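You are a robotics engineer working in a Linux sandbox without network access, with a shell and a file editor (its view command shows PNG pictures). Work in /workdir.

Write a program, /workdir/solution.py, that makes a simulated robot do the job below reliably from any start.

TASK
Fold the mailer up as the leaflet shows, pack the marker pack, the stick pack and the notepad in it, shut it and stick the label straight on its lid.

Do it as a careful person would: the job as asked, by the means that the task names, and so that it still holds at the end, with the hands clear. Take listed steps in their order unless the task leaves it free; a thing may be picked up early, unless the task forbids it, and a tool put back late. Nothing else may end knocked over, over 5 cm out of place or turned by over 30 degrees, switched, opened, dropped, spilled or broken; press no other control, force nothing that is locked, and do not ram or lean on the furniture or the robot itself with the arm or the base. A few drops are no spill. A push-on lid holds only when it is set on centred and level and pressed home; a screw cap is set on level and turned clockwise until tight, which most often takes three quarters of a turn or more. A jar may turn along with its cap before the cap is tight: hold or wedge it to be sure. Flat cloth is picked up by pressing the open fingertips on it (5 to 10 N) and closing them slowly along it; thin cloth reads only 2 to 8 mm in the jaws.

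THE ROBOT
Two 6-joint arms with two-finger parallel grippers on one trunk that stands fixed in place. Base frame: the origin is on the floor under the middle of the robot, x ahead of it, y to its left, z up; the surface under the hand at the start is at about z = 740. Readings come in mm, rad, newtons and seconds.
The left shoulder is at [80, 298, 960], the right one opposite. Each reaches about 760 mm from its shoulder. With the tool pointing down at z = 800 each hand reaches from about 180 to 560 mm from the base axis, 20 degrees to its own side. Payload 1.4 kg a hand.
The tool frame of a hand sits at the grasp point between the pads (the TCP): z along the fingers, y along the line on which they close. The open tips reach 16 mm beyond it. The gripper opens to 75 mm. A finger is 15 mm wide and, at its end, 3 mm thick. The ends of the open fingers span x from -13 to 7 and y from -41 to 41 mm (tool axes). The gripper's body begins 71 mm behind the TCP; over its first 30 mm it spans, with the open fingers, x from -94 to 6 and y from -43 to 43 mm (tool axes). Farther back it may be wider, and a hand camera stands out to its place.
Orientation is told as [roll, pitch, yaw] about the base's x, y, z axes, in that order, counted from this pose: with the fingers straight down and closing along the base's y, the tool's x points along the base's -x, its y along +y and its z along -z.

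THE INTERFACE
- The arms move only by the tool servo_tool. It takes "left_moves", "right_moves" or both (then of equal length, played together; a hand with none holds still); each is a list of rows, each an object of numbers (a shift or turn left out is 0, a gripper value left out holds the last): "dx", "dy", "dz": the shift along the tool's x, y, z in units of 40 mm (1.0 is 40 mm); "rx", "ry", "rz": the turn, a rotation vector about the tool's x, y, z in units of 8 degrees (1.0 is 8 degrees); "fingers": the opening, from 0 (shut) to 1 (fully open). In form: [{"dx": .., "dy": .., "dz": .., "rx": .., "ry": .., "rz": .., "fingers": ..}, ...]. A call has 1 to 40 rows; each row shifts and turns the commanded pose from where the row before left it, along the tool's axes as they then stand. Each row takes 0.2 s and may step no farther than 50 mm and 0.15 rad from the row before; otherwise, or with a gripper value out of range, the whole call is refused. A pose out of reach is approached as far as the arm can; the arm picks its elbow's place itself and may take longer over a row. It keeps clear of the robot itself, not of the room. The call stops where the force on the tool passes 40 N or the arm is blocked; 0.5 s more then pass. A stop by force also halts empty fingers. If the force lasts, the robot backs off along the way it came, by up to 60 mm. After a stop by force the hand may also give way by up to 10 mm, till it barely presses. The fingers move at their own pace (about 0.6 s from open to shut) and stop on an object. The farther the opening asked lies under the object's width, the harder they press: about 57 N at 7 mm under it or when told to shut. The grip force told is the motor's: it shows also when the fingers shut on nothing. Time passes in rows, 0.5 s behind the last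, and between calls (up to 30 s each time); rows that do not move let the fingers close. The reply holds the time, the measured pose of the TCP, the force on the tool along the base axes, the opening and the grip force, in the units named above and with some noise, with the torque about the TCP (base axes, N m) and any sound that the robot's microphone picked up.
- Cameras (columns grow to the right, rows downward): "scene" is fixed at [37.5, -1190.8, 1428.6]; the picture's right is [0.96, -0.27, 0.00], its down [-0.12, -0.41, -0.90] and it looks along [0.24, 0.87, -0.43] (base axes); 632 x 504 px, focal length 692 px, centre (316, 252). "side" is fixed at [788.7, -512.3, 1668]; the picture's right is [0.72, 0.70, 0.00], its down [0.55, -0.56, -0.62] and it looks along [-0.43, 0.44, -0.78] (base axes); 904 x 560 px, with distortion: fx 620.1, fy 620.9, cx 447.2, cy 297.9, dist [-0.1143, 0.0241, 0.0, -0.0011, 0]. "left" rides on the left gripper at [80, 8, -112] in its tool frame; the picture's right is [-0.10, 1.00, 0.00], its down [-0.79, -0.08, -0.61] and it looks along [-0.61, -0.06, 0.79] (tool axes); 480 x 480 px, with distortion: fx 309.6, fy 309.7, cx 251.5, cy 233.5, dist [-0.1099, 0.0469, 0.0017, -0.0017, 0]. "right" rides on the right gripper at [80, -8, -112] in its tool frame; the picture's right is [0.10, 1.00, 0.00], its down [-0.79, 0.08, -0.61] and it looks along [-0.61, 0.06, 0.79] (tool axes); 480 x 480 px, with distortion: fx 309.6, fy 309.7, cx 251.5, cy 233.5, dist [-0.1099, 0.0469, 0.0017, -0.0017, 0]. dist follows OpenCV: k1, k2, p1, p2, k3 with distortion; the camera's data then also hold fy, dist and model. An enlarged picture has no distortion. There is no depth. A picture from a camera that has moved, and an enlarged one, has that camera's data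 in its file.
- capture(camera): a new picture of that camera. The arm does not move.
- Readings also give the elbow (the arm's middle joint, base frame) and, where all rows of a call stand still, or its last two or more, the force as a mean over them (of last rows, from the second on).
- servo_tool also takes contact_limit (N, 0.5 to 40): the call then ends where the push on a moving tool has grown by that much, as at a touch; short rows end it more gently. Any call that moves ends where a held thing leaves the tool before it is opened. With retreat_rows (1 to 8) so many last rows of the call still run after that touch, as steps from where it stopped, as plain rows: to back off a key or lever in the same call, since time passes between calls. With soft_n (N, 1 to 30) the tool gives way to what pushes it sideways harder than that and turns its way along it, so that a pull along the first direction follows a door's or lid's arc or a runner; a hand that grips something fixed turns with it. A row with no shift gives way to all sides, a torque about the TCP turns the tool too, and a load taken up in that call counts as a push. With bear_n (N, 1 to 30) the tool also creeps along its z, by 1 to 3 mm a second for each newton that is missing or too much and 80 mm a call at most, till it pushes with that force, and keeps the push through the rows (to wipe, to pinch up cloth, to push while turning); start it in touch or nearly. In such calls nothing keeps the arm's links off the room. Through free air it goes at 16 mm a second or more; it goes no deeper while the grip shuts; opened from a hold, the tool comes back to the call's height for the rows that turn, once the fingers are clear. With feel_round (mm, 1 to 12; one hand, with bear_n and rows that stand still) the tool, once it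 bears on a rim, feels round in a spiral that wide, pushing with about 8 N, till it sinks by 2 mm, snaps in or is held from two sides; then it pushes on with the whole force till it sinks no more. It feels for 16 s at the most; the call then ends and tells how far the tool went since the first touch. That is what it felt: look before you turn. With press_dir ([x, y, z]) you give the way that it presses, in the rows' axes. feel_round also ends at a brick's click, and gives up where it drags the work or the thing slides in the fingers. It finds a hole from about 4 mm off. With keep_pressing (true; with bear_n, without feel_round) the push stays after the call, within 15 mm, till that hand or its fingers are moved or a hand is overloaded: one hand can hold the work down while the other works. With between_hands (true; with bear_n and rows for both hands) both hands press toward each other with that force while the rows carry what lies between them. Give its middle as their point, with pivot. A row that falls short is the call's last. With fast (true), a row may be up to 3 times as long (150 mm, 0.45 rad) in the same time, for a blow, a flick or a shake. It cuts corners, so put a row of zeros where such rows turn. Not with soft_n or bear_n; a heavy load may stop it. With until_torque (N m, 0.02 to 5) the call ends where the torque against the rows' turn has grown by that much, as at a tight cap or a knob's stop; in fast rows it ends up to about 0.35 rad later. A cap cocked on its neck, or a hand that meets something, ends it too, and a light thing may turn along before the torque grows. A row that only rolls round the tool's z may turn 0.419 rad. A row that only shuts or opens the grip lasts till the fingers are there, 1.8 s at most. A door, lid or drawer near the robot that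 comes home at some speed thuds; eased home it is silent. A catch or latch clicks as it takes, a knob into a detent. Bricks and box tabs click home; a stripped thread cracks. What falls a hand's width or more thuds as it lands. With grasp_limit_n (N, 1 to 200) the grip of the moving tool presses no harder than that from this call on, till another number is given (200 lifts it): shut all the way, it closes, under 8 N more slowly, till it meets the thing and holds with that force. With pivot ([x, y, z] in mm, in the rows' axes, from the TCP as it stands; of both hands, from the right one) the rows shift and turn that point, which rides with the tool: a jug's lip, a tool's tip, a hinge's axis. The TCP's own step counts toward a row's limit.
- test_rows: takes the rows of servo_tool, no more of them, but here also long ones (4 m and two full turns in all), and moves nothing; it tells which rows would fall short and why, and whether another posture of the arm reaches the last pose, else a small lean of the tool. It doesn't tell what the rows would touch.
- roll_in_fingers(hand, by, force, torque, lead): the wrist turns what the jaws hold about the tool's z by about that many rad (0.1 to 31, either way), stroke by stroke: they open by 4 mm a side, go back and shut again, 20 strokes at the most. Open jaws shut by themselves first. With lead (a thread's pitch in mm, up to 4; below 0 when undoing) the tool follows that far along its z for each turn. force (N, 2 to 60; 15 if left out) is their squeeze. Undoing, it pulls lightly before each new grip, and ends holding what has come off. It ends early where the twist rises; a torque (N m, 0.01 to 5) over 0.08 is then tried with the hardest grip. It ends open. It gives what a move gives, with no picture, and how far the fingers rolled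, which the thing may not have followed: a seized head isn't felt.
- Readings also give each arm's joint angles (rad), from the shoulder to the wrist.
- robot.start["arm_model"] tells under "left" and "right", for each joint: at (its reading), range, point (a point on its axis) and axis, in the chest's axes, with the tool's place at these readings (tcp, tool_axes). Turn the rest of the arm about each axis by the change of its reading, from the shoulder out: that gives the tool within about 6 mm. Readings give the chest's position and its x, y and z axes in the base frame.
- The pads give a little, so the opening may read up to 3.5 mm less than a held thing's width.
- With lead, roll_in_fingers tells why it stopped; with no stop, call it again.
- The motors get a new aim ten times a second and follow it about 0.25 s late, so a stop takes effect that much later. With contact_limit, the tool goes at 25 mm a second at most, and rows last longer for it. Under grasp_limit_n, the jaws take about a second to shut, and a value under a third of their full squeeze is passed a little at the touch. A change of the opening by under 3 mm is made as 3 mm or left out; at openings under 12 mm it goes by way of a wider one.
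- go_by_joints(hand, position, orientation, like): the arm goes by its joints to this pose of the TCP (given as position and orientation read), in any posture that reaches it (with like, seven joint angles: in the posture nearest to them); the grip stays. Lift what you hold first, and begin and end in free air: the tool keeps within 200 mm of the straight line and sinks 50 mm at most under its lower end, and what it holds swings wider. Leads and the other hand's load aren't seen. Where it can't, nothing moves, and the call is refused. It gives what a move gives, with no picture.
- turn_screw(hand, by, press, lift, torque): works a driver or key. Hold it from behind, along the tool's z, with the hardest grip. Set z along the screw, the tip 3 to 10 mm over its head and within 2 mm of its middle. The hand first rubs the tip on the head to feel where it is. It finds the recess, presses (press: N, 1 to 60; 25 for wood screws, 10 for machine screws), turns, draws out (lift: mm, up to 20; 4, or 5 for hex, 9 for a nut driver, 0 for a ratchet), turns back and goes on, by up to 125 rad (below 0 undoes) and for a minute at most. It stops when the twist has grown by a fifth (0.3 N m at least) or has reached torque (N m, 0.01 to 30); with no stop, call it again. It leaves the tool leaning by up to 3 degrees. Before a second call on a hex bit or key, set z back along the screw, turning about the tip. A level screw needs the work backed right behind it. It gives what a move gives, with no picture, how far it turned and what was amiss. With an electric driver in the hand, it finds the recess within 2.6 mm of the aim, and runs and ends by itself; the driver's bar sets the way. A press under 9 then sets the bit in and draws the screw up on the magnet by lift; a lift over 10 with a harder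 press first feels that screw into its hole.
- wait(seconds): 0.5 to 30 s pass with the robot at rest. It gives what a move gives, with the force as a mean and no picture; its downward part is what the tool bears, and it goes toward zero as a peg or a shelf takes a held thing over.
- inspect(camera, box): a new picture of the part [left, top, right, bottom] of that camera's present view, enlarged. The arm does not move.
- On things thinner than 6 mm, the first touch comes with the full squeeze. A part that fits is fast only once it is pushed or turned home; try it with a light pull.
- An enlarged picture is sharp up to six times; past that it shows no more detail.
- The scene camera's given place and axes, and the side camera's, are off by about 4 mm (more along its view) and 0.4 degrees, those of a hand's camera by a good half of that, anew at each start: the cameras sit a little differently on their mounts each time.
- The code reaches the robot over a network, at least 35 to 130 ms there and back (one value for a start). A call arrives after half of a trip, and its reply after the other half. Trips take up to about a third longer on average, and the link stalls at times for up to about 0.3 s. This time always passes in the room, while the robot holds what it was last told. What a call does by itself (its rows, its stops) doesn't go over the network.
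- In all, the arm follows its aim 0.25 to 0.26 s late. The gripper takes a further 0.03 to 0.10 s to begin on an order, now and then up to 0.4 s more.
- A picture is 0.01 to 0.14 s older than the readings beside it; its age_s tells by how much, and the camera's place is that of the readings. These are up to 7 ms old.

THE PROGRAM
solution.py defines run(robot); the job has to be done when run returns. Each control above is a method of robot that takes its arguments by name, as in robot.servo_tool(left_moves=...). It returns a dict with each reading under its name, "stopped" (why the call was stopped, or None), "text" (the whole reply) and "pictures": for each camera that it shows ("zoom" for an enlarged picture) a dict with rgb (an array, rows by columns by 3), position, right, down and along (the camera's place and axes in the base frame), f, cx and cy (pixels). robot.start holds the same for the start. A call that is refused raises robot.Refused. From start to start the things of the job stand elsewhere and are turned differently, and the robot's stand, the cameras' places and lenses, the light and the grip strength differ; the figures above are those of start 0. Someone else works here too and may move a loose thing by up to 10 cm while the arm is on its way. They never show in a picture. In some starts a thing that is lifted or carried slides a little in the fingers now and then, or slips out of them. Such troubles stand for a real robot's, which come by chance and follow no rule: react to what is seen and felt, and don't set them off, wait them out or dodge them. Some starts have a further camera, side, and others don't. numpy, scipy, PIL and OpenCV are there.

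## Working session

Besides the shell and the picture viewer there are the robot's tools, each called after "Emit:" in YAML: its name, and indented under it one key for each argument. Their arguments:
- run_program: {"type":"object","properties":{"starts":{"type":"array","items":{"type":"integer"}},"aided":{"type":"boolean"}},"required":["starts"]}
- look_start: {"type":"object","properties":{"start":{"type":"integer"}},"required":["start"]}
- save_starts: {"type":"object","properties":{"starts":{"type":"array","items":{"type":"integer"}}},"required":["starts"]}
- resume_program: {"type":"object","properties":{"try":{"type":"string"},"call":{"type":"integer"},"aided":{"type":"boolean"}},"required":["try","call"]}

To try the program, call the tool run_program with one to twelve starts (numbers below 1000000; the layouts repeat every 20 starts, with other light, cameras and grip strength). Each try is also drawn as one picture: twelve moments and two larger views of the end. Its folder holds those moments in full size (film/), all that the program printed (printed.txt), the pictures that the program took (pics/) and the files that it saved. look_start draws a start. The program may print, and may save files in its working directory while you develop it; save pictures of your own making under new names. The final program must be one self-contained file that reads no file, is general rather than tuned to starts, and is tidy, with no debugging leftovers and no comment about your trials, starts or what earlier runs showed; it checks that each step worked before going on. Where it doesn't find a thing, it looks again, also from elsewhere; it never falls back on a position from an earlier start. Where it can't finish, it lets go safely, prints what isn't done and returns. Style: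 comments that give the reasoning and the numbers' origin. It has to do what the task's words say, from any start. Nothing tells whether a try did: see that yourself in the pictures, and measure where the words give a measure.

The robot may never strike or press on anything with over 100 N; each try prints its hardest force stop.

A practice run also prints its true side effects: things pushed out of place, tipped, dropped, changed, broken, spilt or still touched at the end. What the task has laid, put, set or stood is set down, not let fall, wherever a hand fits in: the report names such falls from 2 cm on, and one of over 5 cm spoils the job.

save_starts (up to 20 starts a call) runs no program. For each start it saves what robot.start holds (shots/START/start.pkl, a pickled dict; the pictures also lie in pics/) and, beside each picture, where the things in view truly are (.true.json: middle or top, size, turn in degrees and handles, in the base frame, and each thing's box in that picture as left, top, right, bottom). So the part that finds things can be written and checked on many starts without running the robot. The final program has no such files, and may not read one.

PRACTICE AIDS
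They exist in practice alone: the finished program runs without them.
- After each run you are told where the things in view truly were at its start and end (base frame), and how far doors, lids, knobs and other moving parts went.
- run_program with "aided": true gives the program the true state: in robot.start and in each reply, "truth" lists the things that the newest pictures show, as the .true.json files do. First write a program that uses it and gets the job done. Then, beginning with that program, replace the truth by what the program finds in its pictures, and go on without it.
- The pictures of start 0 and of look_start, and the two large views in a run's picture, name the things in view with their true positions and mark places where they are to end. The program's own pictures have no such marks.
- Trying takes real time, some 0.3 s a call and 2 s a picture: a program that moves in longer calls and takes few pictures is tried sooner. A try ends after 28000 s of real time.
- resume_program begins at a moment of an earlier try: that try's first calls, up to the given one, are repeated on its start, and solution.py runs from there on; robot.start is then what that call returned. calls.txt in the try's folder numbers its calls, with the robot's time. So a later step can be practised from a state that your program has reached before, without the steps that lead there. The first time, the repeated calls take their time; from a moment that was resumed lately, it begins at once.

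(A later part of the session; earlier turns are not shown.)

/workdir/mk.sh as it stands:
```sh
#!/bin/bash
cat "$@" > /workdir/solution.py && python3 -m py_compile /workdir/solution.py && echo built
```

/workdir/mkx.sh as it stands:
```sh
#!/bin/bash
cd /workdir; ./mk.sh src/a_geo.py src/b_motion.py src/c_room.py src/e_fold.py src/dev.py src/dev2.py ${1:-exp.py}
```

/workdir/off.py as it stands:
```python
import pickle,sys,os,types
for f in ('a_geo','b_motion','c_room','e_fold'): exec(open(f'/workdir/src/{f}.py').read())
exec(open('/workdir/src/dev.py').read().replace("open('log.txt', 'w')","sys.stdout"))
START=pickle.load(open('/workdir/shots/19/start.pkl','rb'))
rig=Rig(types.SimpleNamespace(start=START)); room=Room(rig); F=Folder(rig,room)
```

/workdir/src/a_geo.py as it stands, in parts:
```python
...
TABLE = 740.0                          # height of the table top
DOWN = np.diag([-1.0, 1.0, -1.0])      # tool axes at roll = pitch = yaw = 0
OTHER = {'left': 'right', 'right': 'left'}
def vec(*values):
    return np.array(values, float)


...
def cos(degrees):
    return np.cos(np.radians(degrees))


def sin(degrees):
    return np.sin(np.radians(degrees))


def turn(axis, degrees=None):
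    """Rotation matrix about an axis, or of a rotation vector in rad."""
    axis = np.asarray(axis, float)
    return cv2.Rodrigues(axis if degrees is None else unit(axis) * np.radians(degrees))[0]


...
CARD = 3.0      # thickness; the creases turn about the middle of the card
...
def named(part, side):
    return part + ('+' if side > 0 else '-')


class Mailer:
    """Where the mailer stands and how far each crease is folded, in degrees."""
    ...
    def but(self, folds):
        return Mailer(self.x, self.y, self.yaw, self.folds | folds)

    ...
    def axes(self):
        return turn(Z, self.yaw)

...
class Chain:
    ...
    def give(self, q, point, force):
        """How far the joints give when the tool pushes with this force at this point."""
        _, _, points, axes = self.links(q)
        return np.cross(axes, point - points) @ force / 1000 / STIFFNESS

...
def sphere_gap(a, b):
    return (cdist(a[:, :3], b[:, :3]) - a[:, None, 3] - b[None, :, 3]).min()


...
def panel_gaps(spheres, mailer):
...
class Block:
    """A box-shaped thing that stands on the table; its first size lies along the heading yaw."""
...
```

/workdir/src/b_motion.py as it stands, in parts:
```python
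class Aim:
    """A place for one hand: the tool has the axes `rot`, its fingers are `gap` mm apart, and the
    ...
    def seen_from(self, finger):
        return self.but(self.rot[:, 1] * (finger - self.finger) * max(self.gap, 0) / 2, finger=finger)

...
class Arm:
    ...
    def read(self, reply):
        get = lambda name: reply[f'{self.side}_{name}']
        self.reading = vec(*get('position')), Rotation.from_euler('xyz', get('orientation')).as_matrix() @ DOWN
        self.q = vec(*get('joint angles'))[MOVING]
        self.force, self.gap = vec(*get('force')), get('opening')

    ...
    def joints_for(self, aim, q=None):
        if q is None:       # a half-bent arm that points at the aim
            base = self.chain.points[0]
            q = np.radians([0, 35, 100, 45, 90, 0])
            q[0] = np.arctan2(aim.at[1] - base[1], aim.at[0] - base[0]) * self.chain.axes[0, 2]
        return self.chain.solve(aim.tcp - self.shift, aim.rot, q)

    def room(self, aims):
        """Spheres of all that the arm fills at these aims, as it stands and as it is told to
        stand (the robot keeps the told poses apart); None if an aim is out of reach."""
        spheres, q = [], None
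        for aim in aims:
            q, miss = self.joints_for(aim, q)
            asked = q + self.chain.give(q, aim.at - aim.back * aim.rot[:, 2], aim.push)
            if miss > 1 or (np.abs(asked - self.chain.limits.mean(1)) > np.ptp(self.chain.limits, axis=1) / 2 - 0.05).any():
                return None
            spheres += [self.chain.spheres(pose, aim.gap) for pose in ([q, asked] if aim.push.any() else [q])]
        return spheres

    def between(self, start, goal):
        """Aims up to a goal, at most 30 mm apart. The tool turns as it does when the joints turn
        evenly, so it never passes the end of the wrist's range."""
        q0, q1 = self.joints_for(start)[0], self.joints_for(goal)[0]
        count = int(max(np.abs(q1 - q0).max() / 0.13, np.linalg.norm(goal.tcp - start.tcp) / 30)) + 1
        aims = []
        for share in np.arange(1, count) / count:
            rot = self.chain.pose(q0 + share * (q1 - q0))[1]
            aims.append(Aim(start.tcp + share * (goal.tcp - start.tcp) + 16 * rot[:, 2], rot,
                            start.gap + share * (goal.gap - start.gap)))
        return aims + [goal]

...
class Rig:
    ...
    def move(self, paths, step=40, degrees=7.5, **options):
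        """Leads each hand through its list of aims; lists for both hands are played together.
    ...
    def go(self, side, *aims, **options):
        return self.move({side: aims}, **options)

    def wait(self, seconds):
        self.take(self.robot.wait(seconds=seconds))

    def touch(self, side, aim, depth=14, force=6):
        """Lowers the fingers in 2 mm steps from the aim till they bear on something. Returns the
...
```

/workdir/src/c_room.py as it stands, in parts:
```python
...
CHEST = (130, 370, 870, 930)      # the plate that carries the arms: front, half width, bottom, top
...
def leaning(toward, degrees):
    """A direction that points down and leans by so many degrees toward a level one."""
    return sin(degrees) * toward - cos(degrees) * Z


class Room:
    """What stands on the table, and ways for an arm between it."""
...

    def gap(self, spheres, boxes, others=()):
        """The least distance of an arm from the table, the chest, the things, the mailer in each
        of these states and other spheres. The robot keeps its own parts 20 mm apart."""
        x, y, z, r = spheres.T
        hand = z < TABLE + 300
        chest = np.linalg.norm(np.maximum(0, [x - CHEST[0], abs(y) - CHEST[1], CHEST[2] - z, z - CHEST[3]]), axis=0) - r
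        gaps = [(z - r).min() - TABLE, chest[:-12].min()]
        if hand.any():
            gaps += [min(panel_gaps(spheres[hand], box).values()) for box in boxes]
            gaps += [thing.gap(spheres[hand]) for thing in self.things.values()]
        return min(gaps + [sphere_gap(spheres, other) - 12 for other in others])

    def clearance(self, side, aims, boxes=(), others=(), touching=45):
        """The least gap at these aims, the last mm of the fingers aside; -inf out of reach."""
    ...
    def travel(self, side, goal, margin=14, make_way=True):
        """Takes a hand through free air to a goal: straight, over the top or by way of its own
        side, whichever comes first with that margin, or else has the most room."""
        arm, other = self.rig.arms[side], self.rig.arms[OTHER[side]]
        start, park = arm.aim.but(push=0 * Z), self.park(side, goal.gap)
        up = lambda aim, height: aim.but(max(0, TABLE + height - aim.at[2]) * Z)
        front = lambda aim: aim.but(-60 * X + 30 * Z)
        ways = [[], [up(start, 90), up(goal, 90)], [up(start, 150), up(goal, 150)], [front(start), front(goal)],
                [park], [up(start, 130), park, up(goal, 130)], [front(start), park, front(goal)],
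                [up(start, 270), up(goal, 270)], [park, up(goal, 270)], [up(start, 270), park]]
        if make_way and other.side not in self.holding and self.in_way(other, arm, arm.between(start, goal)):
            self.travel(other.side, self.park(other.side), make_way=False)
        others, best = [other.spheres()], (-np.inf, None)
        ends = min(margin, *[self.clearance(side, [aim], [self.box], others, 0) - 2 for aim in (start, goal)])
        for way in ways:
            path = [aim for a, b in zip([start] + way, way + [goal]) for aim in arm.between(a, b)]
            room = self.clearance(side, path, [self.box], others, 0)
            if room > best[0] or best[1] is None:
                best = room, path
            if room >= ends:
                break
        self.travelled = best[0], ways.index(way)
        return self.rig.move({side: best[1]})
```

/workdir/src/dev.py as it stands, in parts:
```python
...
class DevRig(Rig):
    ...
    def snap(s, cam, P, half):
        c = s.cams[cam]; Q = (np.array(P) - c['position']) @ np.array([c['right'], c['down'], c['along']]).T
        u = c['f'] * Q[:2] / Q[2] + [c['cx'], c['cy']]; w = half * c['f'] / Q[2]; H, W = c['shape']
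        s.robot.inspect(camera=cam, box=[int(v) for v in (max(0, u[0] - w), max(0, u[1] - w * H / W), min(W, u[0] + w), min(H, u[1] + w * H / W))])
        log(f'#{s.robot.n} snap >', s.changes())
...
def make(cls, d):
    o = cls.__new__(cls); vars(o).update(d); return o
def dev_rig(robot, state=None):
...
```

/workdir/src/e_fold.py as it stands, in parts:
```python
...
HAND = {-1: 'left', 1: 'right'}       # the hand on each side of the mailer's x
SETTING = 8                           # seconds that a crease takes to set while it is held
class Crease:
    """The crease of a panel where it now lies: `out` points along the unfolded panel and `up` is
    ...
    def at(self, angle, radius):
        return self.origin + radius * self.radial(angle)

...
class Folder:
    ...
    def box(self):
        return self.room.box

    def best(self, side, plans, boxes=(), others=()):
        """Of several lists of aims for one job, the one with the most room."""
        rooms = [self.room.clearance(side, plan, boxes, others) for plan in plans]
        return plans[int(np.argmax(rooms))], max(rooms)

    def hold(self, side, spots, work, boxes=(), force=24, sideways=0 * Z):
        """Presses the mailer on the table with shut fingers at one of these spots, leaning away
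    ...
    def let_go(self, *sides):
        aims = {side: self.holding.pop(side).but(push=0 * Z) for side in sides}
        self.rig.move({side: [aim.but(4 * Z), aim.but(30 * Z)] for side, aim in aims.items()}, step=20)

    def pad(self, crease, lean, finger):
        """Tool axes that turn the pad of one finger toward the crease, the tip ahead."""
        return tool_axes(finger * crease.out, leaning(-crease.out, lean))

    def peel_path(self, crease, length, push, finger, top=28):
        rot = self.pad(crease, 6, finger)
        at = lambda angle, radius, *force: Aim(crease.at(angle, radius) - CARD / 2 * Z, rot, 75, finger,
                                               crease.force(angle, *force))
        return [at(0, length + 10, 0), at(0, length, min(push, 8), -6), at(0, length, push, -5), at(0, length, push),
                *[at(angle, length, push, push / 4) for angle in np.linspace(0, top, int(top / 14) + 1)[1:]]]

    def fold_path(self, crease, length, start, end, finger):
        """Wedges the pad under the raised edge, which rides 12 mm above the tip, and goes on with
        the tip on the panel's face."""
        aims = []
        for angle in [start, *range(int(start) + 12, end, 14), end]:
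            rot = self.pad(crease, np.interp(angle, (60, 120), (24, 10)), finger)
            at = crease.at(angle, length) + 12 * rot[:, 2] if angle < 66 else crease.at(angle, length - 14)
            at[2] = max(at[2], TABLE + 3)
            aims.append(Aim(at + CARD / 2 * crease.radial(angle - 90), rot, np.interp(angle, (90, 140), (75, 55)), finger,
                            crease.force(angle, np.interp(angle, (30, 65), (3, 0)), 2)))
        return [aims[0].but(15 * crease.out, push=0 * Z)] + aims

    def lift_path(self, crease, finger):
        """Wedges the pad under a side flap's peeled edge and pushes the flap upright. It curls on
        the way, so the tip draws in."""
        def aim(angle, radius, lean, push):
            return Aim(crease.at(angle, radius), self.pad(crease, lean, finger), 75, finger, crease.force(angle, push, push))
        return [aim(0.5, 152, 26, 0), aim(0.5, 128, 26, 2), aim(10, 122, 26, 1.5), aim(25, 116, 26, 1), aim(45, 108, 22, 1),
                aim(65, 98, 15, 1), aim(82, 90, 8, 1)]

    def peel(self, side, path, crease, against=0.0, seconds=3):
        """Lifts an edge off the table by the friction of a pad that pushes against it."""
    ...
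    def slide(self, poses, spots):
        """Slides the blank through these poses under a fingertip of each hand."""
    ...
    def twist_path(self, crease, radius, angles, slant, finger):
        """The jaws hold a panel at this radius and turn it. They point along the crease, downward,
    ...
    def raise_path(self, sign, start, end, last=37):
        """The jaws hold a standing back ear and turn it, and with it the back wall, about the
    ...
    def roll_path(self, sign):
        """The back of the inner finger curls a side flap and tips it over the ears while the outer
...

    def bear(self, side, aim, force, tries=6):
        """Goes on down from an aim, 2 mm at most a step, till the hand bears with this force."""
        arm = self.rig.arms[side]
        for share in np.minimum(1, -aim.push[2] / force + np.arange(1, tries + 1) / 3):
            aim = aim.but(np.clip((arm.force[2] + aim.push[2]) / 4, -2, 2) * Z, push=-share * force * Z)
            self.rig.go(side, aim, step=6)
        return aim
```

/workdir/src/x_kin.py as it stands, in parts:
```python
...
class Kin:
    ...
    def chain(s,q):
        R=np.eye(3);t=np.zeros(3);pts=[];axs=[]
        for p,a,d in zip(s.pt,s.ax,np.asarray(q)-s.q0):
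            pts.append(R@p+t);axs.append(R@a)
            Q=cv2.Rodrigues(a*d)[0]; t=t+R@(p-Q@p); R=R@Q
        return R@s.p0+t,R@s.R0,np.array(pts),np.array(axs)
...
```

```bash
cd /workdir && python3 - <<'E'
import re
s=open('src/e_fold.py').read()
s=re.sub(r"    def both_ears\(self.*?\n\n    def bear","    def bear",s,flags=re.S)
open('src/e_fold.py','w').write(s)
E
cat > src/f_steps.py <<'E'


class Steps(Folder):
    def withdraw(self, side, gap=30, by=45):
        """Opens the jaws first, so that they take nothing along, and draws them out."""
        aim = self.rig.arms[side].aim
        self.holding.pop(side, None)
        self.rig.go(side, aim.but(gap=gap))
        aim = aim.but(gap=gap, push=0 * Z)
        self.rig.go(side, aim, aim.but(-by * aim.rot[:, 2]), step=20)

    def pinch(self, side, aim, gap, force=30, by=45):
        self.room.travel(side, aim.but(-by * aim.rot[:, 2], gap=gap))
        self.rig.go(side, aim.but(gap=gap), step=20)
        self.rig.go(side, aim, grasp_limit_n=force)
        self.holding[side] = aim

    def front_wall(self):
        rig, x = self.rig, -25
        crease = Crease(self.box, 'front', x)
        self.hold('right', [(15, 45), (40, 30)], self.peel_path(crease, 64, 14, -1) + self.fold_path(crease, 64, 12, 136, -1),
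                  force=26, sideways=8 * crease.out)
        self.peel('left', self.peel_path(crease, 64, 14, -1), crease, 9)
        crease = Crease(self.look(), 'front', x)
        path = self.fold_path(crease, 64, self.box.folds['front'], 136, -1)
        rig.go('left', *path, step=15)
        last = path[-1]
        for angle, force in ((142, 10), (148, 17), (152, 22)):
            rig.go('left', last.but(at=crease.at(angle, 52) + 2 * Z, push=-force * Z), step=10)
        rig.wait(SETTING)
        rig.go('left', *[aim.but(push=0 * Z, gap=60) for aim in path[:-7:-1]], path[-6].but(50 * Z, push=0 * Z, gap=60), step=20)
        self.let_go('right')

    def front_ear(self, sign):
        rig, side = self.rig, HAND[sign]
        path = self.twist_path(Crease(self.box, named('front ear', sign), -108), 40, range(6, 161, 14), 0, sign)
        self.hold(OTHER[side], [(-60 * sign, 30), (-140 * sign, 0)], path, force=18)
        self.pinch(side, path[0], 70, 25)
        rig.go(side, *path[1:], step=20)
        rig.wait(SETTING)
        rig.go(side, *path[:-7:-1], step=20)
        self.withdraw(side)
        self.let_go(OTHER[side])

    def back_ear(self, sign):
        rig, side, name = self.rig, HAND[sign], named('back ear', sign)
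        crease = Crease(self.box, name, 90)
        plan, _ = self.best(side, [self.peel_path(crease, 60, 6, finger) + self.fold_path(crease, 60, 12, 155, finger)
                                   for finger in (1, -1)])
        finger = plan[0].finger
        self.hold(OTHER[side], [(-50 * sign, 45), (-140 * sign, 30)], plan)
        self.peel(side, self.peel_path(crease, 60, 6, finger), crease)
        crease = Crease(self.look(), name, 90)
        path = self.fold_path(crease, 60, self.box.folds[name], 155, finger)
        rig.go(side, *path, step=15)
        rig.wait(SETTING)
        rig.go(side, *[aim.but(push=0 * Z) for aim in path[:-7:-1]], path[-6].but(40 * Z, push=0 * Z), step=20)
        self.let_go(OTHER[side])

    def side_flap(self, sign):
        rig, side = self.rig, HAND[sign]
        crease = Crease(self.box, named('top', sign), 0)
        path = self.peel_path(crease, 70, 9, -sign, 50)
        wedge = lambda: self.lift_path(Crease(self.box, named('outer', sign), 0), -sign)
        self.hold(OTHER[side], [(-50 * sign, 0), (0, 0), (-140 * sign, 0)], path + wedge())
        self.peel(side, path, crease, 4, 6)
        self.look()
        path = wedge()
        self.room.travel(side, path[0].but(15 * Z))
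        floor = rig.touch(side, path[0].but(3 * Z))
        rig.go(side, *[aim.but((floor.at[2] - TABLE) * Z) for aim in path], step=14)
        rig.wait(SETTING)
        rig.go(side, path[-1].but(60 * sign * self.box.axes[:, 0] + 50 * Z, push=0 * Z), step=20)
        self.let_go(OTHER[side])

    def back_wall(self):
        rig, before = self.rig, None
        for sign, end in ((1, 32), (-1, 60), (1, 88)):
            side, start = HAND[sign], self.look().folds['back']
            path = self.raise_path(sign, start, end, min(37, end - start + 2) if end < 80 else 37)
            self.pinch(side, path[0], 36)
            if before:
                self.withdraw(before, 36)
            rig.go(side, *path[1:], step=12, degrees=5)
            self.holding[side], before = path[-1], side
        self.holding[side] = self.bear(side, path[-1], 20, 3)

    def roll(self, sign):
        rig, side, path = self.rig, HAND[sign], self.roll_path(sign)
        self.room.travel(side, path[0].but(30 * Z))
        rig.go(side, *path[:7], step=15, grasp_limit_n=200)
        rig.go(side, *path[7:10], step=10, degrees=5)
        rig.go(side, *path[10:], step=8)
        aim = path[-1].seen_from(0).but(gap=-10, back=87)
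        rig.go(side, aim, grasp_limit_n=30)
        rig.wait(2)
        rig.go(side, aim, grasp_limit_n=5)
        self.bear(side, aim, 30, 7)
        rig.go(side, rig.arms[side].aim.but(gap=40))
        rig.go(side, path[-1].but(gap=40), path[-1].but(70 * Z, gap=40))
E
cat > src/dev2.py <<'E'
def setup(robot,state=None):
    rig=dev_rig(robot,state); room=Room(rig); room.box=rig.robot.box.but({}); F=Steps(rig,room)
    if state:
        F.holding.update({k:make(Aim,v) for k,v in rig.extra['holding'].items()})
        rig.robot.things={**rig.extra.get('things',{}),**rig.robot.things}
    def things():
        for n,t in rig.robot.things.items():
            if n in ('marker pack','stick pack','notepad'): room.things[n]=Block(*t['centre'][:2],t['yaw'],t['size'])
            if n=='label' and 'feeder' not in room.things: room.things['feeder']=Block(*(vec(*t['centre'])+turn(Z,t['yaw'])@(28.5*Y))[:2],t['yaw'],(120,142,77))
    things()
    def look(pic=False,P=(0,0,40),half=260,cam='side'):
        if pic: rig.snap(cam,rig.robot.box.at(*P),half)
        room.box=rig.robot.box.but({}); things(); return room.box
    F.look=look
    def save(n): rig.save(n,holding={k:vars(v) for k,v in F.holding.items()},things=rig.robot.things)
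    return rig,room,F,look,save
E
sed -i 's#src/e_fold.py#src/e_fold.py src/f_steps.py#' mkx.sh; sed -i "s/'e_fold')/'e_fold','f_steps')/; s/F=Folder/F=Steps/" off.py
cat > exp.py <<'E'
def run(robot):
    rig,room,F,look,save=setup(robot); T=rig.robot.box; L,R='left','right'
    def park():
        for s in (L,R): room.travel(s,room.park(s))
    park()
    for k in range(2):
        b=look(); F.slide([Mailer(b.x+(380-b.x)*k,b.y+(55-b.y)*k,b.yaw+(-90-b.yaw)*k) for k in (.33,.66,1)],{'left':(-130,-20),'right':(130,-20)})
    park(); look(True); save('a')
    F.front_wall(); look(True); save('b')
    for sg in (1,-1): F.front_ear(sg); look()
    look(True); save('c')
    for sg in (1,-1): F.back_ear(sg); look()
    look(True); save('d')
    for sg in (1,-1): F.side_flap(sg); look()
    look(True); save('e')
    F.back_wall(); look(True); save('f')
E
./mkx.sh
```

```text
built
```

Emit:
run_program:
  starts: [19]
  aided: true

```text
start 19: the program crashed; ended at 73 s after 43 calls; force stops 0; side effects: none; picture: runs/046_start19/film.png
truly, at the start (base frame, mm): mailer middle [441.0, 41.0, 741.0], turned -94.0 degrees; marker pack middle [404.0, 420.0, 750.0], turned 45.0 degrees; mailer inside top [445.0, 41.0, 743.0], turned -94.0 degrees; stick pack middle [544.0, 448.0, 750.0], turned 0.0 degrees; notepad middle [583.0, 337.0, 749.0], turned 23.0 degrees; label middle [503.0, -336.0, 815.0], turned -74.0 degrees; mailer right front ear middle [337.0, -81.0, 741.0], turned to -0.0 degrees (shut 90.0, open 0.0); mailer front wall middle [345.0, 48.0, 741.0], turned to 0.0 degrees (shut 90.0, open 0.0); mailer right outer wall middle [432.0, -95.0, 741.0], turned to 0.0 degrees (shut 90.0, open 0.0); mailer right wall top middle [429.0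, -131.0, 741.0], turned to 0.0 degrees (shut 90.0, open 0.0); mailer right inner wall middle [427.0, -166.0, 741.0], turned to 0.0 degrees (shut 90.0, open 0.0); mailer left front ear middle [355.0, 176.0, 741.0], turned to -0.0 degrees (shut 90.0, open 0.0); mailer right back ear middle [527.0, -94.0, 741.0], turned to 0.0 degrees (shut 90.0, open 0.0); mailer back wall middle [538.0, 34.0, 741.0], turned to -0.0 degrees (shut 90.0, open 0.0); mailer left outer wall middle [451.0, 177.0, 741.0], turned to 0.0 degrees (shut 90.0, open 0.0); mailer left wall top middle [453.0, 212.0, 741.0], turned to 0.0 degrees (shut 90.0, open 0.0)
truly, at the end (base frame, mm): mailer middle [403.0, 57.0, 742.0], turned -96.0 degrees; marker pack middle [404.0, 420.0, 750.0], turned 45.0 degrees; mailer inside top [407.0, 57.0, 743.0], turned -96.0 degrees; stick pack middle [544.0, 448.0, 750.0], turned 0.0 degrees; notepad middle [583.0, 337.0, 749.0], turned 23.0 degrees; label middle [503.0, -336.0, 815.0], turned -74.0 degrees; mailer back wall middle [499.0, 48.0, 742.0], turned to 0.0 degrees (shut 90.0, open 0.0); mailer front wall middle [334.0, 64.0, 773.0], turned to 82.0 degrees (shut 90.0, open 0.0); mailer right outer wall middle [389.0, -78.0, 742.0], turned to 0.0 degrees (shut 90.0, open 0.0); mailer right back ear middle [485.0, -80.0, 742.0], turned to 0.1 degrees (shut 90.0, open 0.0); mailer right front ear middle [322.0, -64.0, 772.0], turned to -0.8 degrees (shut 90.0, open 0.0); mailer right wall top middle [386.0, -114.0, 742.0], turned to 0.1 degrees (shut 90.0, open 0.0); mailer left front ear middle [347.0, 192.0, 772.0], turned to -0.8 degrees (shut 90.0, open 0.0); mailer right inner wall middle [383.0, -149.0, 742.0], turned to 0.0 degrees (shut 90.0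, open 0.0); mailer left outer wall middle [416.0, 192.0, 742.0], turned to 0.0 degrees (shut 90.0, open 0.0); mailer lid middle [593.0, 38.0, 742.0], turned to -0.0 degrees (shut 90.0, open 0.0)
truly, parts that move: mailer right front ear turns from 90 (shut) to 0 (open) degrees: -0 at the start, -8.4 to -0 on the way, -0.8 at the end; mailer front wall turns from 90 (shut) to 0 (open) degrees: 0 at the start, 0 to 139 on the way, 82 at the end; mailer right outer wall turns from 90 (shut) to 0 (open) degrees: 0 at the start, 0 to 0.1 on the way, 0 at the end; mailer right wall top turns from 90 (shut) to 0 (open) degrees: 0 at the start, 0 to 0.1 on the way, 0.1 at the end; mailer right inner wall turns from 90 (shut) to 0 (open) degrees: 0 at the start, 0 to 0 on the way, 0 at the end; mailer left front ear turns from 90 (shut) to 0 (open) degrees: -0 at the start, -8.4 to -0 on the way, -0.8 at the end; mailer right back ear turns from 90 (shut) to 0 (open) degrees: 0 at the start, 0 to 0.1 on the way, 0.1 at the end; mailer back wall turns from 90 (shut) to 0 (open) degrees: -0 at the start, -0 to -0 on the way, 0 at the end
Traceback (most recent call last):
  File "solution.py", line 882, in run
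    for sg in (1,-1): F.front_ear(sg); look()
                      ~~~~~~~~~~~^^^^
  File "solution.py", line 725, in front_ear
    self.hold(OTHER[side], [(-60 * sign, 30), (-140 * sign, 0)], path, force=18)
    ~~~~~~~~~^^^^^^^^^^^^^^^^^^^^^^^^^^^^^^^^^^^^^^^^^^^^^^^^^^^^^^^^^^^^^^^^^^^
  File "solution.py", line 553, in hold
    others = [np.vstack(self.rig.arms[OTHER[side]].room(work))]
              ~~~~~~~~~^^^^^^^^^^^^^^^^^^^^^^^^^^^^^^^^^^^^^^^
TypeError: arrays to stack must be passed as a "sequence" type such as list or tuple.
```

```bash
cd /workdir && d=$(ls -d runs/* | tail -1); grep -n "===" $d/log.txt; grep -v touch $d/log.txt | sed -n '14,60p' | cut -c1-150
```

```text
20:=== saved a at call 19: [394,53,-91] 
38:=== saved b at call 43: [403,57,-96] front=82
#14  l(-135,-24,5) e(-5,-4,-1) F(1,3,6) o0 r(134,-23,3) e(4,-3,1) F(-2,1,11) o0    > 
#15  l(-133,-29,5) e(-1,10,1) F(-1,6,8) o0 r(133,-26,3) e(5,8,0) F(1,5,11) o0    > at=(396,52,-91,0)
#16  l(-135,-34,34) e(-3,3,0) F(-1,-1,-2) o0 r(131,-28,34) e(2,3,1) F(1,1,-2) o0    > at=(394,53,-91,0)
#17  l(-273,-112,171) e(2,-3,1) F(1,-1,-2) o0    > 
#18  r(385,-96,171) e(0,1,1) F(0,0,-1) o0    > 
#19 snap > 
=== saved a at call 19: [394,53,-91] 
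#20  r(39,32,30) e(-1,2,2) F(2,-4,1) o0    > 
#21  r(40,28,8) e(-4,-2,8) F(4,-4,9) o0    > at=(394,57,-91,0)
#22  r(44,26,2) e(-1,-4,-1) F(0,1,23) o0    > at=(394,58,-91,0)
#23  r(44,25,1) e(-1,-5,-1) F(1,-2,28) o0    > 
#24  l(-18,-137,20) e(2,2,0) F(-3,-2,1) o75    > 
#31  l(-22,-125,-2) e(-2,4,0) F(0,-11,6) o75    > front=1
#32  l(-19,-124,-1) e(-4,8,1) F(-2,-16,2) o75 r(45,22,0) e(1,-7,-3) F(-1,10,24) o0    > at=(397,58,-93,0) front=0
#33  l(-20,-117,28) e(-8,13,0) F(-1,-10,-5) o75 r(45,20,-3) e(3,-6,-5) F(2,6,25) o0    > at=(402,57,-95,0) front=26
#35  l(-12,-157,14) e(-2,2,-1) F(0,0,1) o75 r(44,24,1) e(2,-1,-2) F(2,0,28) o0    > front=10
#36  l(-29,-38,38) e(-4,-6,1) F(-3,-6,5) o58    > at=(404,57,-95,0) front=126
#37  l(-28,-38,32) e(-3,-13,-3) F(-1,-5,6) o57 HANDS6   > front=131
#38  l(-27,-40,26) e(-2,-18,-5) F(-2,-4,11) o57 HANDS3   > front=136 frontE+=-2 frontE-=-2
#39  l(-27,-41,22) e(-2,-20,-6) F(-3,-5,20) o57 HANDS1   > front=138 frontE+=-5 frontE-=-5
#41  l(-25,-79,102) e(-1,0,2) F(0,0,-2) o60    > front=82 frontE+=-1 frontE-=-1
#42  r(41,24,33) e(-1,-1,0) F(0,1,-2) o0    > at=(403,57,-96,0)
#43 snap > 
=== saved b at call 43: [403,57,-96] front=82
```

```bash
cd /workdir && cat > t1.py <<'E'
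from off import *
for Yc in (55,-40):
  room.box=box=Mailer(390,Yc,-90)
  for side in ('left','right'):
   for x in (-60,-25,25,60):
    for f in (1,-1):
        c=Crease(box,'front',x); work=F.peel_path(c,64,14,f)+F.fold_path(c,64,12,150,f)
        r=rig.arms[side].room(work)
        if r is None: print(Yc,side,x,f,'unreach'); continue
        others=[np.vstack(r)]; out=[]
        for dx in (0,25,50):
            spot=(x+dx*(1 if side=='left' else -1),25); best=(-99,)
            for (lean,way),camera in itertools.product([(0,0),*itertools.product((20,35,48),range(0,360,45))],range(180,361,45)):
                rot=box.axes@turn(vec(sin(way),-cos(way),0),lean)@turn(Z,camera-180)@DOWN
                best=max(best,(round(room.clearance(OTHER[side],[Aim(box.at(*spot,3),rot,push=-26*Z)],[box],others),0),lean,way,camera))
            out.append(tuple(map(float,best)))
        print(Yc,side,x,f,round(room.clearance(side,work,[],[]),0),out)
E
time python3 t1.py
```

```text
55 left -60 1 unreach
55 left -60 -1 33.0 [(-34.0, 48.0, 180.0, 270.0), (-29.0, 48.0, 180.0, 270.0), (-24.0, 35.0, 180.0, 270.0)]
55 left -25 1 unreach
55 left -25 -1 33.0 [(-34.0, 48.0, 180.0, 270.0), (-26.0, 48.0, 180.0, 270.0), (-24.0, 48.0, 180.0, 270.0)]
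55 left 25 1 unreach
55 left 25 -1 33.0 [(-33.0, 35.0, 225.0, 225.0), (-22.0, 48.0, 180.0, 270.0), (-17.0, 35.0, 225.0, 180.0)]
55 left 60 1 unreach
55 left 60 -1 33.0 [(-31.0, 35.0, 225.0, 180.0), (-20.0, 48.0, 180.0, 270.0), (-13.0, 48.0, 225.0, 360.0)]
55 right -60 1 unreach
55 right -60 -1 unreach
55 right -25 1 33.0 [(-31.0, 35.0, 315.0, 360.0), (-18.0, 35.0, 315.0, 225.0), (-13.0, 48.0, 315.0, 180.0)]
55 right -25 -1 unreach
55 right 25 1 33.0 [(-31.0, 35.0, 315.0, 360.0), (-19.0, 48.0, 0.0, 270.0), (-13.0, 48.0, 315.0, 180.0)]
55 right 25 -1 unreach
55 right 60 1 33.0 [(-31.0, 35.0, 315.0, 360.0), (-21.0, 48.0, 0.0, 270.0), (-13.0, 48.0, 315.0, 180.0)]
55 right 60 -1 unreach
-40 left -60 1 unreach
-40 left -60 -1 33.0 [(-33.0, 35.0, 225.0, 225.0), (-22.0, 48.0, 180.0, 270.0), (-16.0, 35.0, 225.0, 180.0)]
-40 left -25 1 unreach
-40 left -25 -1 33.0 [(-31.0, 35.0, 225.0, 360.0), (-20.0, 48.0, 180.0, 270.0), (-13.0, 48.0, 225.0, 360.0)]
-40 left 25 1 unreach
-40 left 25 -1 33.0 [(-31.0, 35.0, 225.0, 360.0), (-19.0, 48.0, 180.0, 270.0), (-13.0, 48.0, 225.0, 360.0)]
-40 left 60 1 unreach
-40 left 60 -1 33.0 [(-31.0, 35.0, 225.0, 360.0), (-19.0, 48.0, 180.0, 270.0), (-13.0, 48.0, 225.0, 360.0)]
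-40 right -60 1 33.0 [(-31.0, 35.0, 315.0, 360.0), (-19.0, 48.0, 0.0, 270.0), (-13.0, 48.0, 315.0, 180.0)]
-40 right -60 -1 unreach
-40 right -25 1 33.0 [(-33.0, 35.0, 315.0, 315.0), (-21.0, 48.0, 0.0, 270.0), (-14.0, 48.0, 315.0, 180.0)]
-40 right -25 -1 unreach
-40 right 25 1 33.0 [(-34.0, 48.0, 0.0, 270.0), (-25.0, 48.0, 0.0, 270.0), (-23.0, 48.0, 0.0, 270.0)]
-40 right 25 -1 unreach
-40 right 60 1 33.0 [(-34.0, 48.0, 0.0, 270.0), (-27.0, 48.0, 0.0, 270.0), (-24.0, 35.0, 0.0, 270.0)]
-40 right 60 -1 unreach
real	1m1.891s
user	1m0.490s
sys	0m0.375s
```

```bash
cd /workdir && cat > t1.py <<'E'
from off import *
room.box=box=Mailer(390,20,-90)
side='left';f=-1
for ph,x,dxs in (('peel',-25,(0,15,30)),('peel',25,(0,15,30)),('fold',-25,(80,110,140)),('fold',25,(80,110,140))):
        c=Crease(box,'front',x); work=F.peel_path(c,64,14,f) if ph=='peel' else F.fold_path(c,64,12,150,f)
        r=rig.arms[side].room(work)
        others=[np.vstack(r)]; out=[]
        for dx in dxs:
            spot=(x+dx,25); best=(-99,)
            for (lean,way),camera in itertools.product([(0,0),*itertools.product((20,35,48),range(0,360,45))],range(180,361,45)):
                rot=box.axes@turn(vec(sin(way),-cos(way),0),lean)@turn(Z,camera-180)@DOWN
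                best=max(best,(round(room.clearance(OTHER[side],[Aim(box.at(*spot,3),rot,push=-26*Z)],[box],others),0),lean,way,camera))
            out.append(tuple(map(float,best)))
        print(ph,x,out)
E
time python3 t1.py
```

```text
peel -25 [(-8.0, 20.0, 225.0, 225.0), (-13.0, 20.0, 225.0, 360.0), (-2.0, 35.0, 225.0, 360.0)]
peel 25 [(3.0, 35.0, 225.0, 360.0), (6.0, 35.0, 225.0, 360.0), (6.0, 35.0, 225.0, 360.0)]
fold -25 [(-2.0, 35.0, 180.0, 270.0), (1.0, 35.0, 180.0, 270.0), (23.0, 20.0, 180.0, 270.0)]
fold 25 [(-2.0, 35.0, 180.0, 270.0), (3.0, 35.0, 180.0, 270.0), (24.0, 20.0, 180.0, 270.0)]
real	0m14.738s
user	0m14.123s
sys	0m0.225s
```

```bash
cd /workdir && python3 - <<'E'
s=open('src/f_steps.py').read()
a=s.index("    def front_wall"); b=s.index("    def back_ear")
s=s[:a]+'''    def front_wall(self):
        rig = self.rig
        crease, fold = Crease(self.box, 'front', -5), Crease(self.box, 'front', -80)
        self.hold('right', [(35, 25), (45, 25)], self.peel_path(crease, 64, 14, -1) + self.fold_path(fold, 64, 12, 150, -1),
                  force=30, sideways=8 * crease.out)
        self.peel('left', self.peel_path(crease, 64, 14, -1), crease, 10)
        crease = Crease(self.look(), 'front', -80)
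        path = self.fold_path(crease, 64, self.box.folds['front'], 130, -1)
        held = self.holding['right']
        self.room.travel('left', path[0].but(8 * Z))
        rig.move({'left': path, 'right': [held, held.but(push=held.push + 5 * crease.out)]}, step=15)
        for angle, force in ((138, 8), (145, 15), (150, 22)):
            rig.go('left', path[-1].but(at=crease.at(angle, 54) + 2 * Z, push=force * leaning(-crease.out, 25)), step=10)
        rig.wait(SETTING)
        rig.move({'left': [aim.but(push=0 * Z, gap=60) for aim in path[:-7:-1]] + [path[-6].but(50 * Z, push=0 * Z, gap=60)],
                  'right': held}, step=20)
        self.let_go('right')

    def front_ear(self, sign):
        rig, side, name = self.rig, HAND[sign], named('front ear', sign)
        crease = Crease(self.box, name, -108)
        path = [aim for aim in self.twist_path(crease, 40, range(0, 161, 10), 0, sign) if rig.arms[side].room([aim])]
        self.hold(OTHER[side], [(-60 * sign, 30), (-140 * sign, 0)], path, force=18)
        self.pinch(side, path[0].but(at=crease.at(self.box.folds[name], 40) + 16 * path[0].rot[:, 2]), 70, 25)
        rig.go(side, *path, step=20)
        rig.wait(SETTING)
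        rig.go(side, *path[:-9:-1], step=20)
        self.withdraw(side)
        self.let_go(OTHER[side])

'''+s[b:]
open('src/f_steps.py','w').write(s)
E
cat > exp.py <<'E'
def run(robot):
    rig,room,F,look,save=setup(robot,'046_start19/state_a'); T=rig.robot.box; L,R='left','right'
    F.front_wall(); look(True); save('b')
    for sg in (1,-1): F.front_ear(sg); look()
    look(True); save('c')
    for sg in (1,-1): F.back_ear(sg); look()
    look(True); save('d')
    for sg in (1,-1): F.side_flap(sg); look()
    look(True); save('e')
    F.back_wall(); look(True); save('f')
E
./mkx.sh
```

```text
built
```

Emit:
resume_program:
  try: "046_start19"
  call: 19
  aided: true

```text
start 19: the program crashed; ended at 74 s after 24 calls; force stops 0; side effects: none; picture: runs/047_start19/film.png
truly, at the start (base frame, mm): mailer middle [441.0, 41.0, 741.0], turned -94.0 degrees; marker pack middle [404.0, 420.0, 750.0], turned 45.0 degrees; mailer inside top [445.0, 41.0, 743.0], turned -94.0 degrees; stick pack middle [544.0, 448.0, 750.0], turned 0.0 degrees; notepad middle [583.0, 337.0, 749.0], turned 23.0 degrees; label middle [503.0, -336.0, 815.0], turned -74.0 degrees; mailer right front ear middle [337.0, -81.0, 741.0], turned to -0.0 degrees (shut 90.0, open 0.0); mailer front wall middle [345.0, 48.0, 741.0], turned to 0.0 degrees (shut 90.0, open 0.0); mailer right outer wall middle [432.0, -95.0, 741.0], turned to 0.0 degrees (shut 90.0, open 0.0); mailer right wall top middle [429.0, -131.0, 741.0], turned to 0.0 degrees (shut 90.0, open 0.0); mailer right inner wall middle [427.0, -166.0, 741.0], turned to 0.0 degrees (shut 90.0, open 0.0); mailer left front ear middle [355.0, 176.0, 741.0], turned to -0.0 degrees (shut 90.0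, open 0.0); mailer right back ear middle [527.0, -94.0, 741.0], turned to 0.0 degrees (shut 90.0, open 0.0); mailer back wall middle [538.0, 34.0, 741.0], turned to -0.0 degrees (shut 90.0, open 0.0); mailer left outer wall middle [451.0, 177.0, 741.0], turned to 0.0 degrees (shut 90.0, open 0.0); mailer left wall top middle [453.0, 212.0, 741.0], turned to 0.0 degrees (shut 90.0, open 0.0)
truly, at the end (base frame, mm): mailer middle [424.0, 64.0, 742.0], turned -111.0 degrees; marker pack middle [404.0, 420.0, 750.0], turned 45.0 degrees; mailer inside top [428.0, 62.0, 743.0], turned -111.0 degrees; stick pack middle [544.0, 448.0, 750.0], turned 0.0 degrees; notepad middle [583.0, 337.0, 749.0], turned 23.0 degrees; label middle [503.0, -336.0, 815.0], turned -74.0 degrees; mailer right outer wall middle [374.0, -63.0, 742.0], turned to -0.0 degrees (shut 90.0, open 0.0); mailer right wall top middle [361.0, -96.0, 742.0], turned to 0.1 degrees (shut 90.0, open 0.0); mailer right back ear middle [465.0, -91.0, 742.0], turned to 0.0 degrees (shut 90.0, open 0.0); mailer back wall middle [514.0, 28.0, 742.0], turned to -0.0 degrees (shut 90.0, open 0.0); mailer right front ear middle [288.0, -21.0, 743.0], turned to 0.0 degrees (shut 90.0, open 0.0); mailer front wall middle [334.0, 99.0, 743.0], turned to 2.0 degrees (shut 90.0, open 0.0); mailer right inner wall middle [348.0, -129.0, 742.0], turned to -0.0 degrees (shut 90.0, open 0.0); mailer left front ear middle [382.0, 218.0, 743.0], turned to 0.0 degrees (shut 90.0, open 0.0); mailer right lid wing middle [561.0, -115.0, 742.0], turned to 0.0 degrees (shut 90.0, open 0.0); mailer lid middle [602.0, -7.0, 742.0], turned to -0.0 degrees (shut 90.0, open 0.0)
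truly, parts that move: mailer right front ear turns from 90 (shut) to 0 (open) degrees: -0 at the start, -0 to -0 on the way, 0 at the end; mailer front wall turns from 90 (shut) to 0 (open) degrees: 0 at the start, 0 to 15.6 on the way, 2 at the end; mailer right outer wall turns from 90 (shut) to 0 (open) degrees: 0 at the start, 0 to 0.1 on the way, -0 at the end; mailer right wall top turns from 90 (shut) to 0 (open) degrees: 0 at the start, 0 to 0.1 on the way, 0.1 at the end; mailer right inner wall turns from 90 (shut) to 0 (open) degrees: 0 at the start, 0 to 0 on the way, -0 at the end; mailer left front ear turns from 90 (shut) to 0 (open) degrees: -0 at the start, -0 to -0 on the way, 0 at the end; mailer right back ear turns from 90 (shut) to 0 (open) degrees: 0 at the start, 0 to 0 on the way, 0 at the end; mailer back wall turns from 90 (shut) to 0 (open) degrees: -0 at the start, -0 to -0 on the way, -0 at the end
Traceback (most recent call last):
  File "solution.py", line 879, in run
    for sg in (1,-1): F.front_ear(sg); look()
                      ~~~~~~~~~~~^^^^
  File "solution.py", line 728, in front_ear
    self.hold(OTHER[side], [(-60 * sign, 30), (-140 * sign, 0)], path, force=18)
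    ~~~~~~~~~^^^^^^^^^^^^^^^^^^^^^^^^^^^^^^^^^^^^^^^^^^^^^^^^^^^^^^^^^^^^^^^^^^^
  File "solution.py", line 553, in hold
    others = [np.vstack(self.rig.arms[OTHER[side]].room(work))]
              ~~~~~~~~~^^^^^^^^^^^^^^^^^^^^^^^^^^^^^^^^^^^^^^^
ValueError: need at least one array to concatenate
```

```bash
cd /workdir && d=$(ls -d runs/* | tail -1); grep -v -E "> $" $d/log.txt | cut -c1-170
```

```text
#20  r(41,30,29) e(-4,5,1) F(2,-3,1) o0    > at=(394,53,-91,0)
#29 touch left -2.0
#30  l(-7,-125,-2) e(-2,4,0) F(-2,-13,5) o75    > front=1
#32  l(-6,-121,15) e(-5,3,-13) F(0,-13,-4) o75 r(46,18,-2) e(2,-6,-5) F(0,9,28) o0   left hand out of reach, approached as far as the arm can: row 4 (row 4: the arm would
#34  l(-6,-121,16) e(-7,33,1) F(1,-7,-4) o75 r(45,20,-1) e(1,-3,-3) F(-1,6,28) o0   left hand out of reach, approached as far as the arm can: row 1 (row 1: the arm would 
#35  l(-30,-113,23) e(-18,66,9) F(1,2,-2) o75    > at=(429,65,-111,0) front=2
#42  r(63,-5,41) e(8,-19,8) F(-2,3,-2) o0    > at=(424,64,-111,0)
=== saved b at call 43: [424,64,-111] front=2
```

```bash
cd /workdir && d=$(ls -d runs/* | tail -1); sed -n 6,12p $d/log.txt | cut -c1-420; cat src/dev.py | grep -n "def words"
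```

```text
#29 touch left -2.0
#30  l(-7,-125,-2) e(-2,4,0) F(-2,-13,5) o75    > front=1
#31  l(-7,-123,-1) e(-2,6,1) F(-3,-17,7) o75 r(46,18,-3) e(1,-7,-5) F(2,6,29) o0    > 
#32  l(-6,-121,15) e(-5,3,-13) F(0,-13,-4) o75 r(46,18,-2) e(2,-6,-5) F(0,9,28) o0   left hand out of reach, approached as far as the arm can: row 4 (row 4: the arm would meet the other arm; shor > at=(397,53,-93,0) front=14
#34  l(-6,-121,16) e(-7,33,1) F(1,-7,-4) o75 r(45,20,-1) e(1,-3,-3) F(-1,6,28) o0   left hand out of reach, approached as far as the arm can: row 1 (row 1: the arm would meet the other arm; shor > at=(398,53,-93,0) front=16
#35  l(-30,-113,23) e(-18,66,9) F(1,2,-2) o75    > at=(429,65,-111,0) front=2
#36  l(-47,-37,80) e(-4,44,40) F(0,-4,0) o72 r(52,14,-4) e(-6,3,-6) F(-4,9,28) o0   left hand out of reach, approached as far as the arm can: row 12 (row 12: the arm would meet the other arm; sh > 
50:    def words(s): return ' | '.join(l[:110] for l in s.reply['text'].split('\n') if not l.startswith(('left_', 'right_', 'chest', 'clock', 'left joints', 'right joints', 'stops so far')))
```

```bash
cd /workdir && python3 - <<'E'
s=open('src/e_fold.py').read()
s=s.replace("""    def peel_path(self, crease, length, push, finger, top=28):
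        rot = self.pad(crease, 6, finger)
        at = lambda angle, radius, *force: Aim(crease.at(angle, radius) - CARD / 2 * Z, rot, 75, finger,""","""    def peel_path(self, crease, length, push, finger, top=28, gap=75):
        rot = self.pad(crease, 6 if gap > 60 else 10, finger)
        at = lambda angle, radius, *force: Aim(crease.at(angle, radius) - CARD / 2 * Z, rot, gap, finger,""")
s=s.replace("def fold_path(self, crease, length, start, end, finger):","def fold_path(self, crease, length, start, end, finger, gap=75):").replace("np.interp(angle, (90, 140), (75, 55))","np.interp(angle, (90, 140), (gap, min(gap, 55)))")
open('src/e_fold.py','w').write(s)
E
cat > t1.py <<'E'
from off import *
side='left';f=-1
for Xc,Yc in ((380,55),(380,-40),(360,0),(410,0)):
  room.box=box=Mailer(Xc,Yc,-90)
  for x,xf in ((-5,-80),):
        c=Crease(box,'front',x); work=F.peel_path(c,64,14,f,gap=36)+F.fold_path(Crease(box,'front',xf),64,12,150,f,45)
        r=rig.arms[side].room(work)
        others=[np.vstack(r)]; out=[]
        for spot in ((20,25),(35,25),(50,25),(35,35)):
            best=(-99,)
            for (lean,way),camera in itertools.product([(0,0),*itertools.product((20,35,48),range(135,271,45))],range(180,361,45)):
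                rot=box.axes@turn(vec(sin(way),-cos(way),0),lean)@turn(Z,camera-180)@DOWN
                best=max(best,(round(room.clearance(OTHER[side],[Aim(box.at(*spot,3),rot,push=-30*Z-8*X)],[box],others),0),lean,way,camera))
            out.append(tuple(map(int,best)))
        print(Xc,Yc,x,out)
E
time python3 t1.py
```

```text
380 55 -5 [(-5, 35, 180, 315), (-2, 35, 180, 315), (5, 20, 225, 315), (1, 20, 225, 315)]
380 -40 -5 [(3, 35, 225, 315), (5, 35, 180, 315), (5, 35, 180, 315), (4, 35, 225, 315)]
360 0 -5 [(5, 35, 225, 315), (4, 35, 225, 315), (5, 20, 225, 315), (5, 35, 225, 315)]
410 0 -5 [(-5, 35, 180, 315), (0, 35, 180, 315), (5, 20, 225, 315), (-1, 35, 180, 315)]
real	0m12.691s
user	0m12.331s
sys	0m0.253s
```

```bash
cd /workdir && python3 - <<'E'
s=open('src/b_motion.py').read()
a=s.index("    def room(self, aims):"); b=s.index("    def between")
s=s[:a]+'''    def postures(self, aims):
        """For each aim the joint angles as they stand and as they are told, which differ under a
        push; None if an aim is out of reach."""
        postures, q = [], None
        low, high = self.chain.limits.T
        for aim in aims:
            q, miss = self.joints_for(aim, q)
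            asked = q + self.chain.give(q, aim.at - aim.back * aim.rot[:, 2], aim.push)
            if miss > 1 or (asked < low + 0.05).any() or (asked > high - 0.05).any():
                return None
            postures.append((q, asked))
        return postures

    def room(self, aims):
        """Spheres of all that the arm fills at these aims. The robot keeps the told poses apart."""
        return np.vstack([self.chain.spheres(q, aim.gap) for aim, pair in zip(aims, self.postures(aims) or [])
                          for q in pair[:1 + aim.push.any()]] + [self.chain.spheres(self.joints_for(aims[0])[0], aims[0].gap)])

'''+s[b:]
open('src/b_motion.py','w').write(s)
s=open('src/c_room.py').read()
a=s.index("    def gap(self, spheres"); b=s.index("    def park")
s=s[:a]+'''    def gap(self, spheres, boxes):
        """The least distance of an arm from the table, the chest, the things and the mailer in
        each of these states."""
        x, y, z, r = spheres.T
        hand = z < TABLE + 300
        chest = np.linalg.norm(np.maximum(0, [x - CHEST[0], abs(y) - CHEST[1], CHEST[2] - z, z - CHEST[3]]), axis=0) - r
        gaps = [(z - r).min() - TABLE, chest[:-12].min()]
        if hand.any():
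            gaps += [min(panel_gaps(spheres[hand], box).values()) for box in boxes]
            gaps += [thing.gap(spheres[hand]) for thing in self.things.values()]
        return min(gaps)

    def clearance(self, side, aims, boxes=(), other=None, touching=45):
        """The least gap at these aims, the last mm of the fingers aside; -inf out of reach. From
        the spheres of the other arm the robot itself keeps some 15 mm."""
        arm = self.rig.arms[side]
        postures = arm.postures(aims)
        if postures is None:
            return -np.inf
        gaps = []
        for aim, (q, asked) in zip(aims, postures):
            spheres = arm.chain.spheres(q, aim.gap)
            gaps.append(self.gap(spheres[(spheres[:, :3] - aim.at) @ aim.rot[:, 2] < -touching] if touching else spheres, boxes))
            if other is not None:
                told = [arm.chain.spheres(asked, aim.gap)] if aim.push.any() else []
                gaps.append(sphere_gap(np.vstack([spheres] + told), other) - 15)
        return min(gaps)

'''+s[b:]
s=s.replace("others, best = [other.spheres()], (-np.inf, None)","others, best = other.spheres(), (-np.inf, None)")
open('src/c_room.py','w').write(s)
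s=open('src/e_fold.py').read()
s=s.replace("def best(self, side, plans, boxes=(), others=()):","def best(self, side, plans, boxes=(), others=None):")
s=s.replace("others = [np.vstack(self.rig.arms[OTHER[side]].room(work))]","others = self.rig.arms[OTHER[side]].room(work)")
open('src/e_fold.py','w').write(s)
s=open('src/f_steps.py').read()
s=s.replace("if rig.arms[side].room([aim])]","if rig.arms[side].postures([aim])]")
open('src/f_steps.py','w').write(s)
E
cat > t1.py <<'E'
from off import *
side='left';f=-1
for Xc,Yc in ((380,55),(380,-40),(360,0),(410,0)):
  room.box=box=Mailer(Xc,Yc,-90)
  for x,xf in ((-5,-80),):
        c=Crease(box,'front',x); work=F.peel_path(c,64,14,f,gap=36)+F.fold_path(Crease(box,'front',xf),64,12,150,f,45)
        others=rig.arms[side].room(work); others=others[others[:,2]<1050]; out=[]
        for spot in ((25,25),(40,25),(40,35)):
            best=(-99,)
            for (lean,way),camera in itertools.product([*itertools.product((20,30,40),range(160,251,22))],range(270,361,22)):
                rot=box.axes@turn(vec(sin(way),-cos(way),0),lean)@turn(Z,camera-180)@DOWN
                best=max(best,(round(room.clearance(OTHER[side],[Aim(box.at(*spot,3),rot,push=-30*Z-8*X)],[box],others),0),lean,way,camera))
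            out.append(tuple(map(int,best)))
        print(Xc,Yc,x,out)
E
time python3 t1.py
```

```text
380 55 -5 [(21, 40, 204, 292), (24, 40, 204, 314), (25, 30, 204, 292)]
380 -40 -5 [(21, 40, 204, 292), (24, 40, 204, 314), (25, 30, 204, 292)]
360 0 -5 [(21, 40, 204, 292), (24, 40, 204, 314), (25, 30, 204, 292)]
410 0 -5 [(21, 40, 204, 292), (24, 40, 204, 314), (25, 30, 204, 292)]
real	0m14.185s
user	0m12.154s
sys	0m2.107s
```

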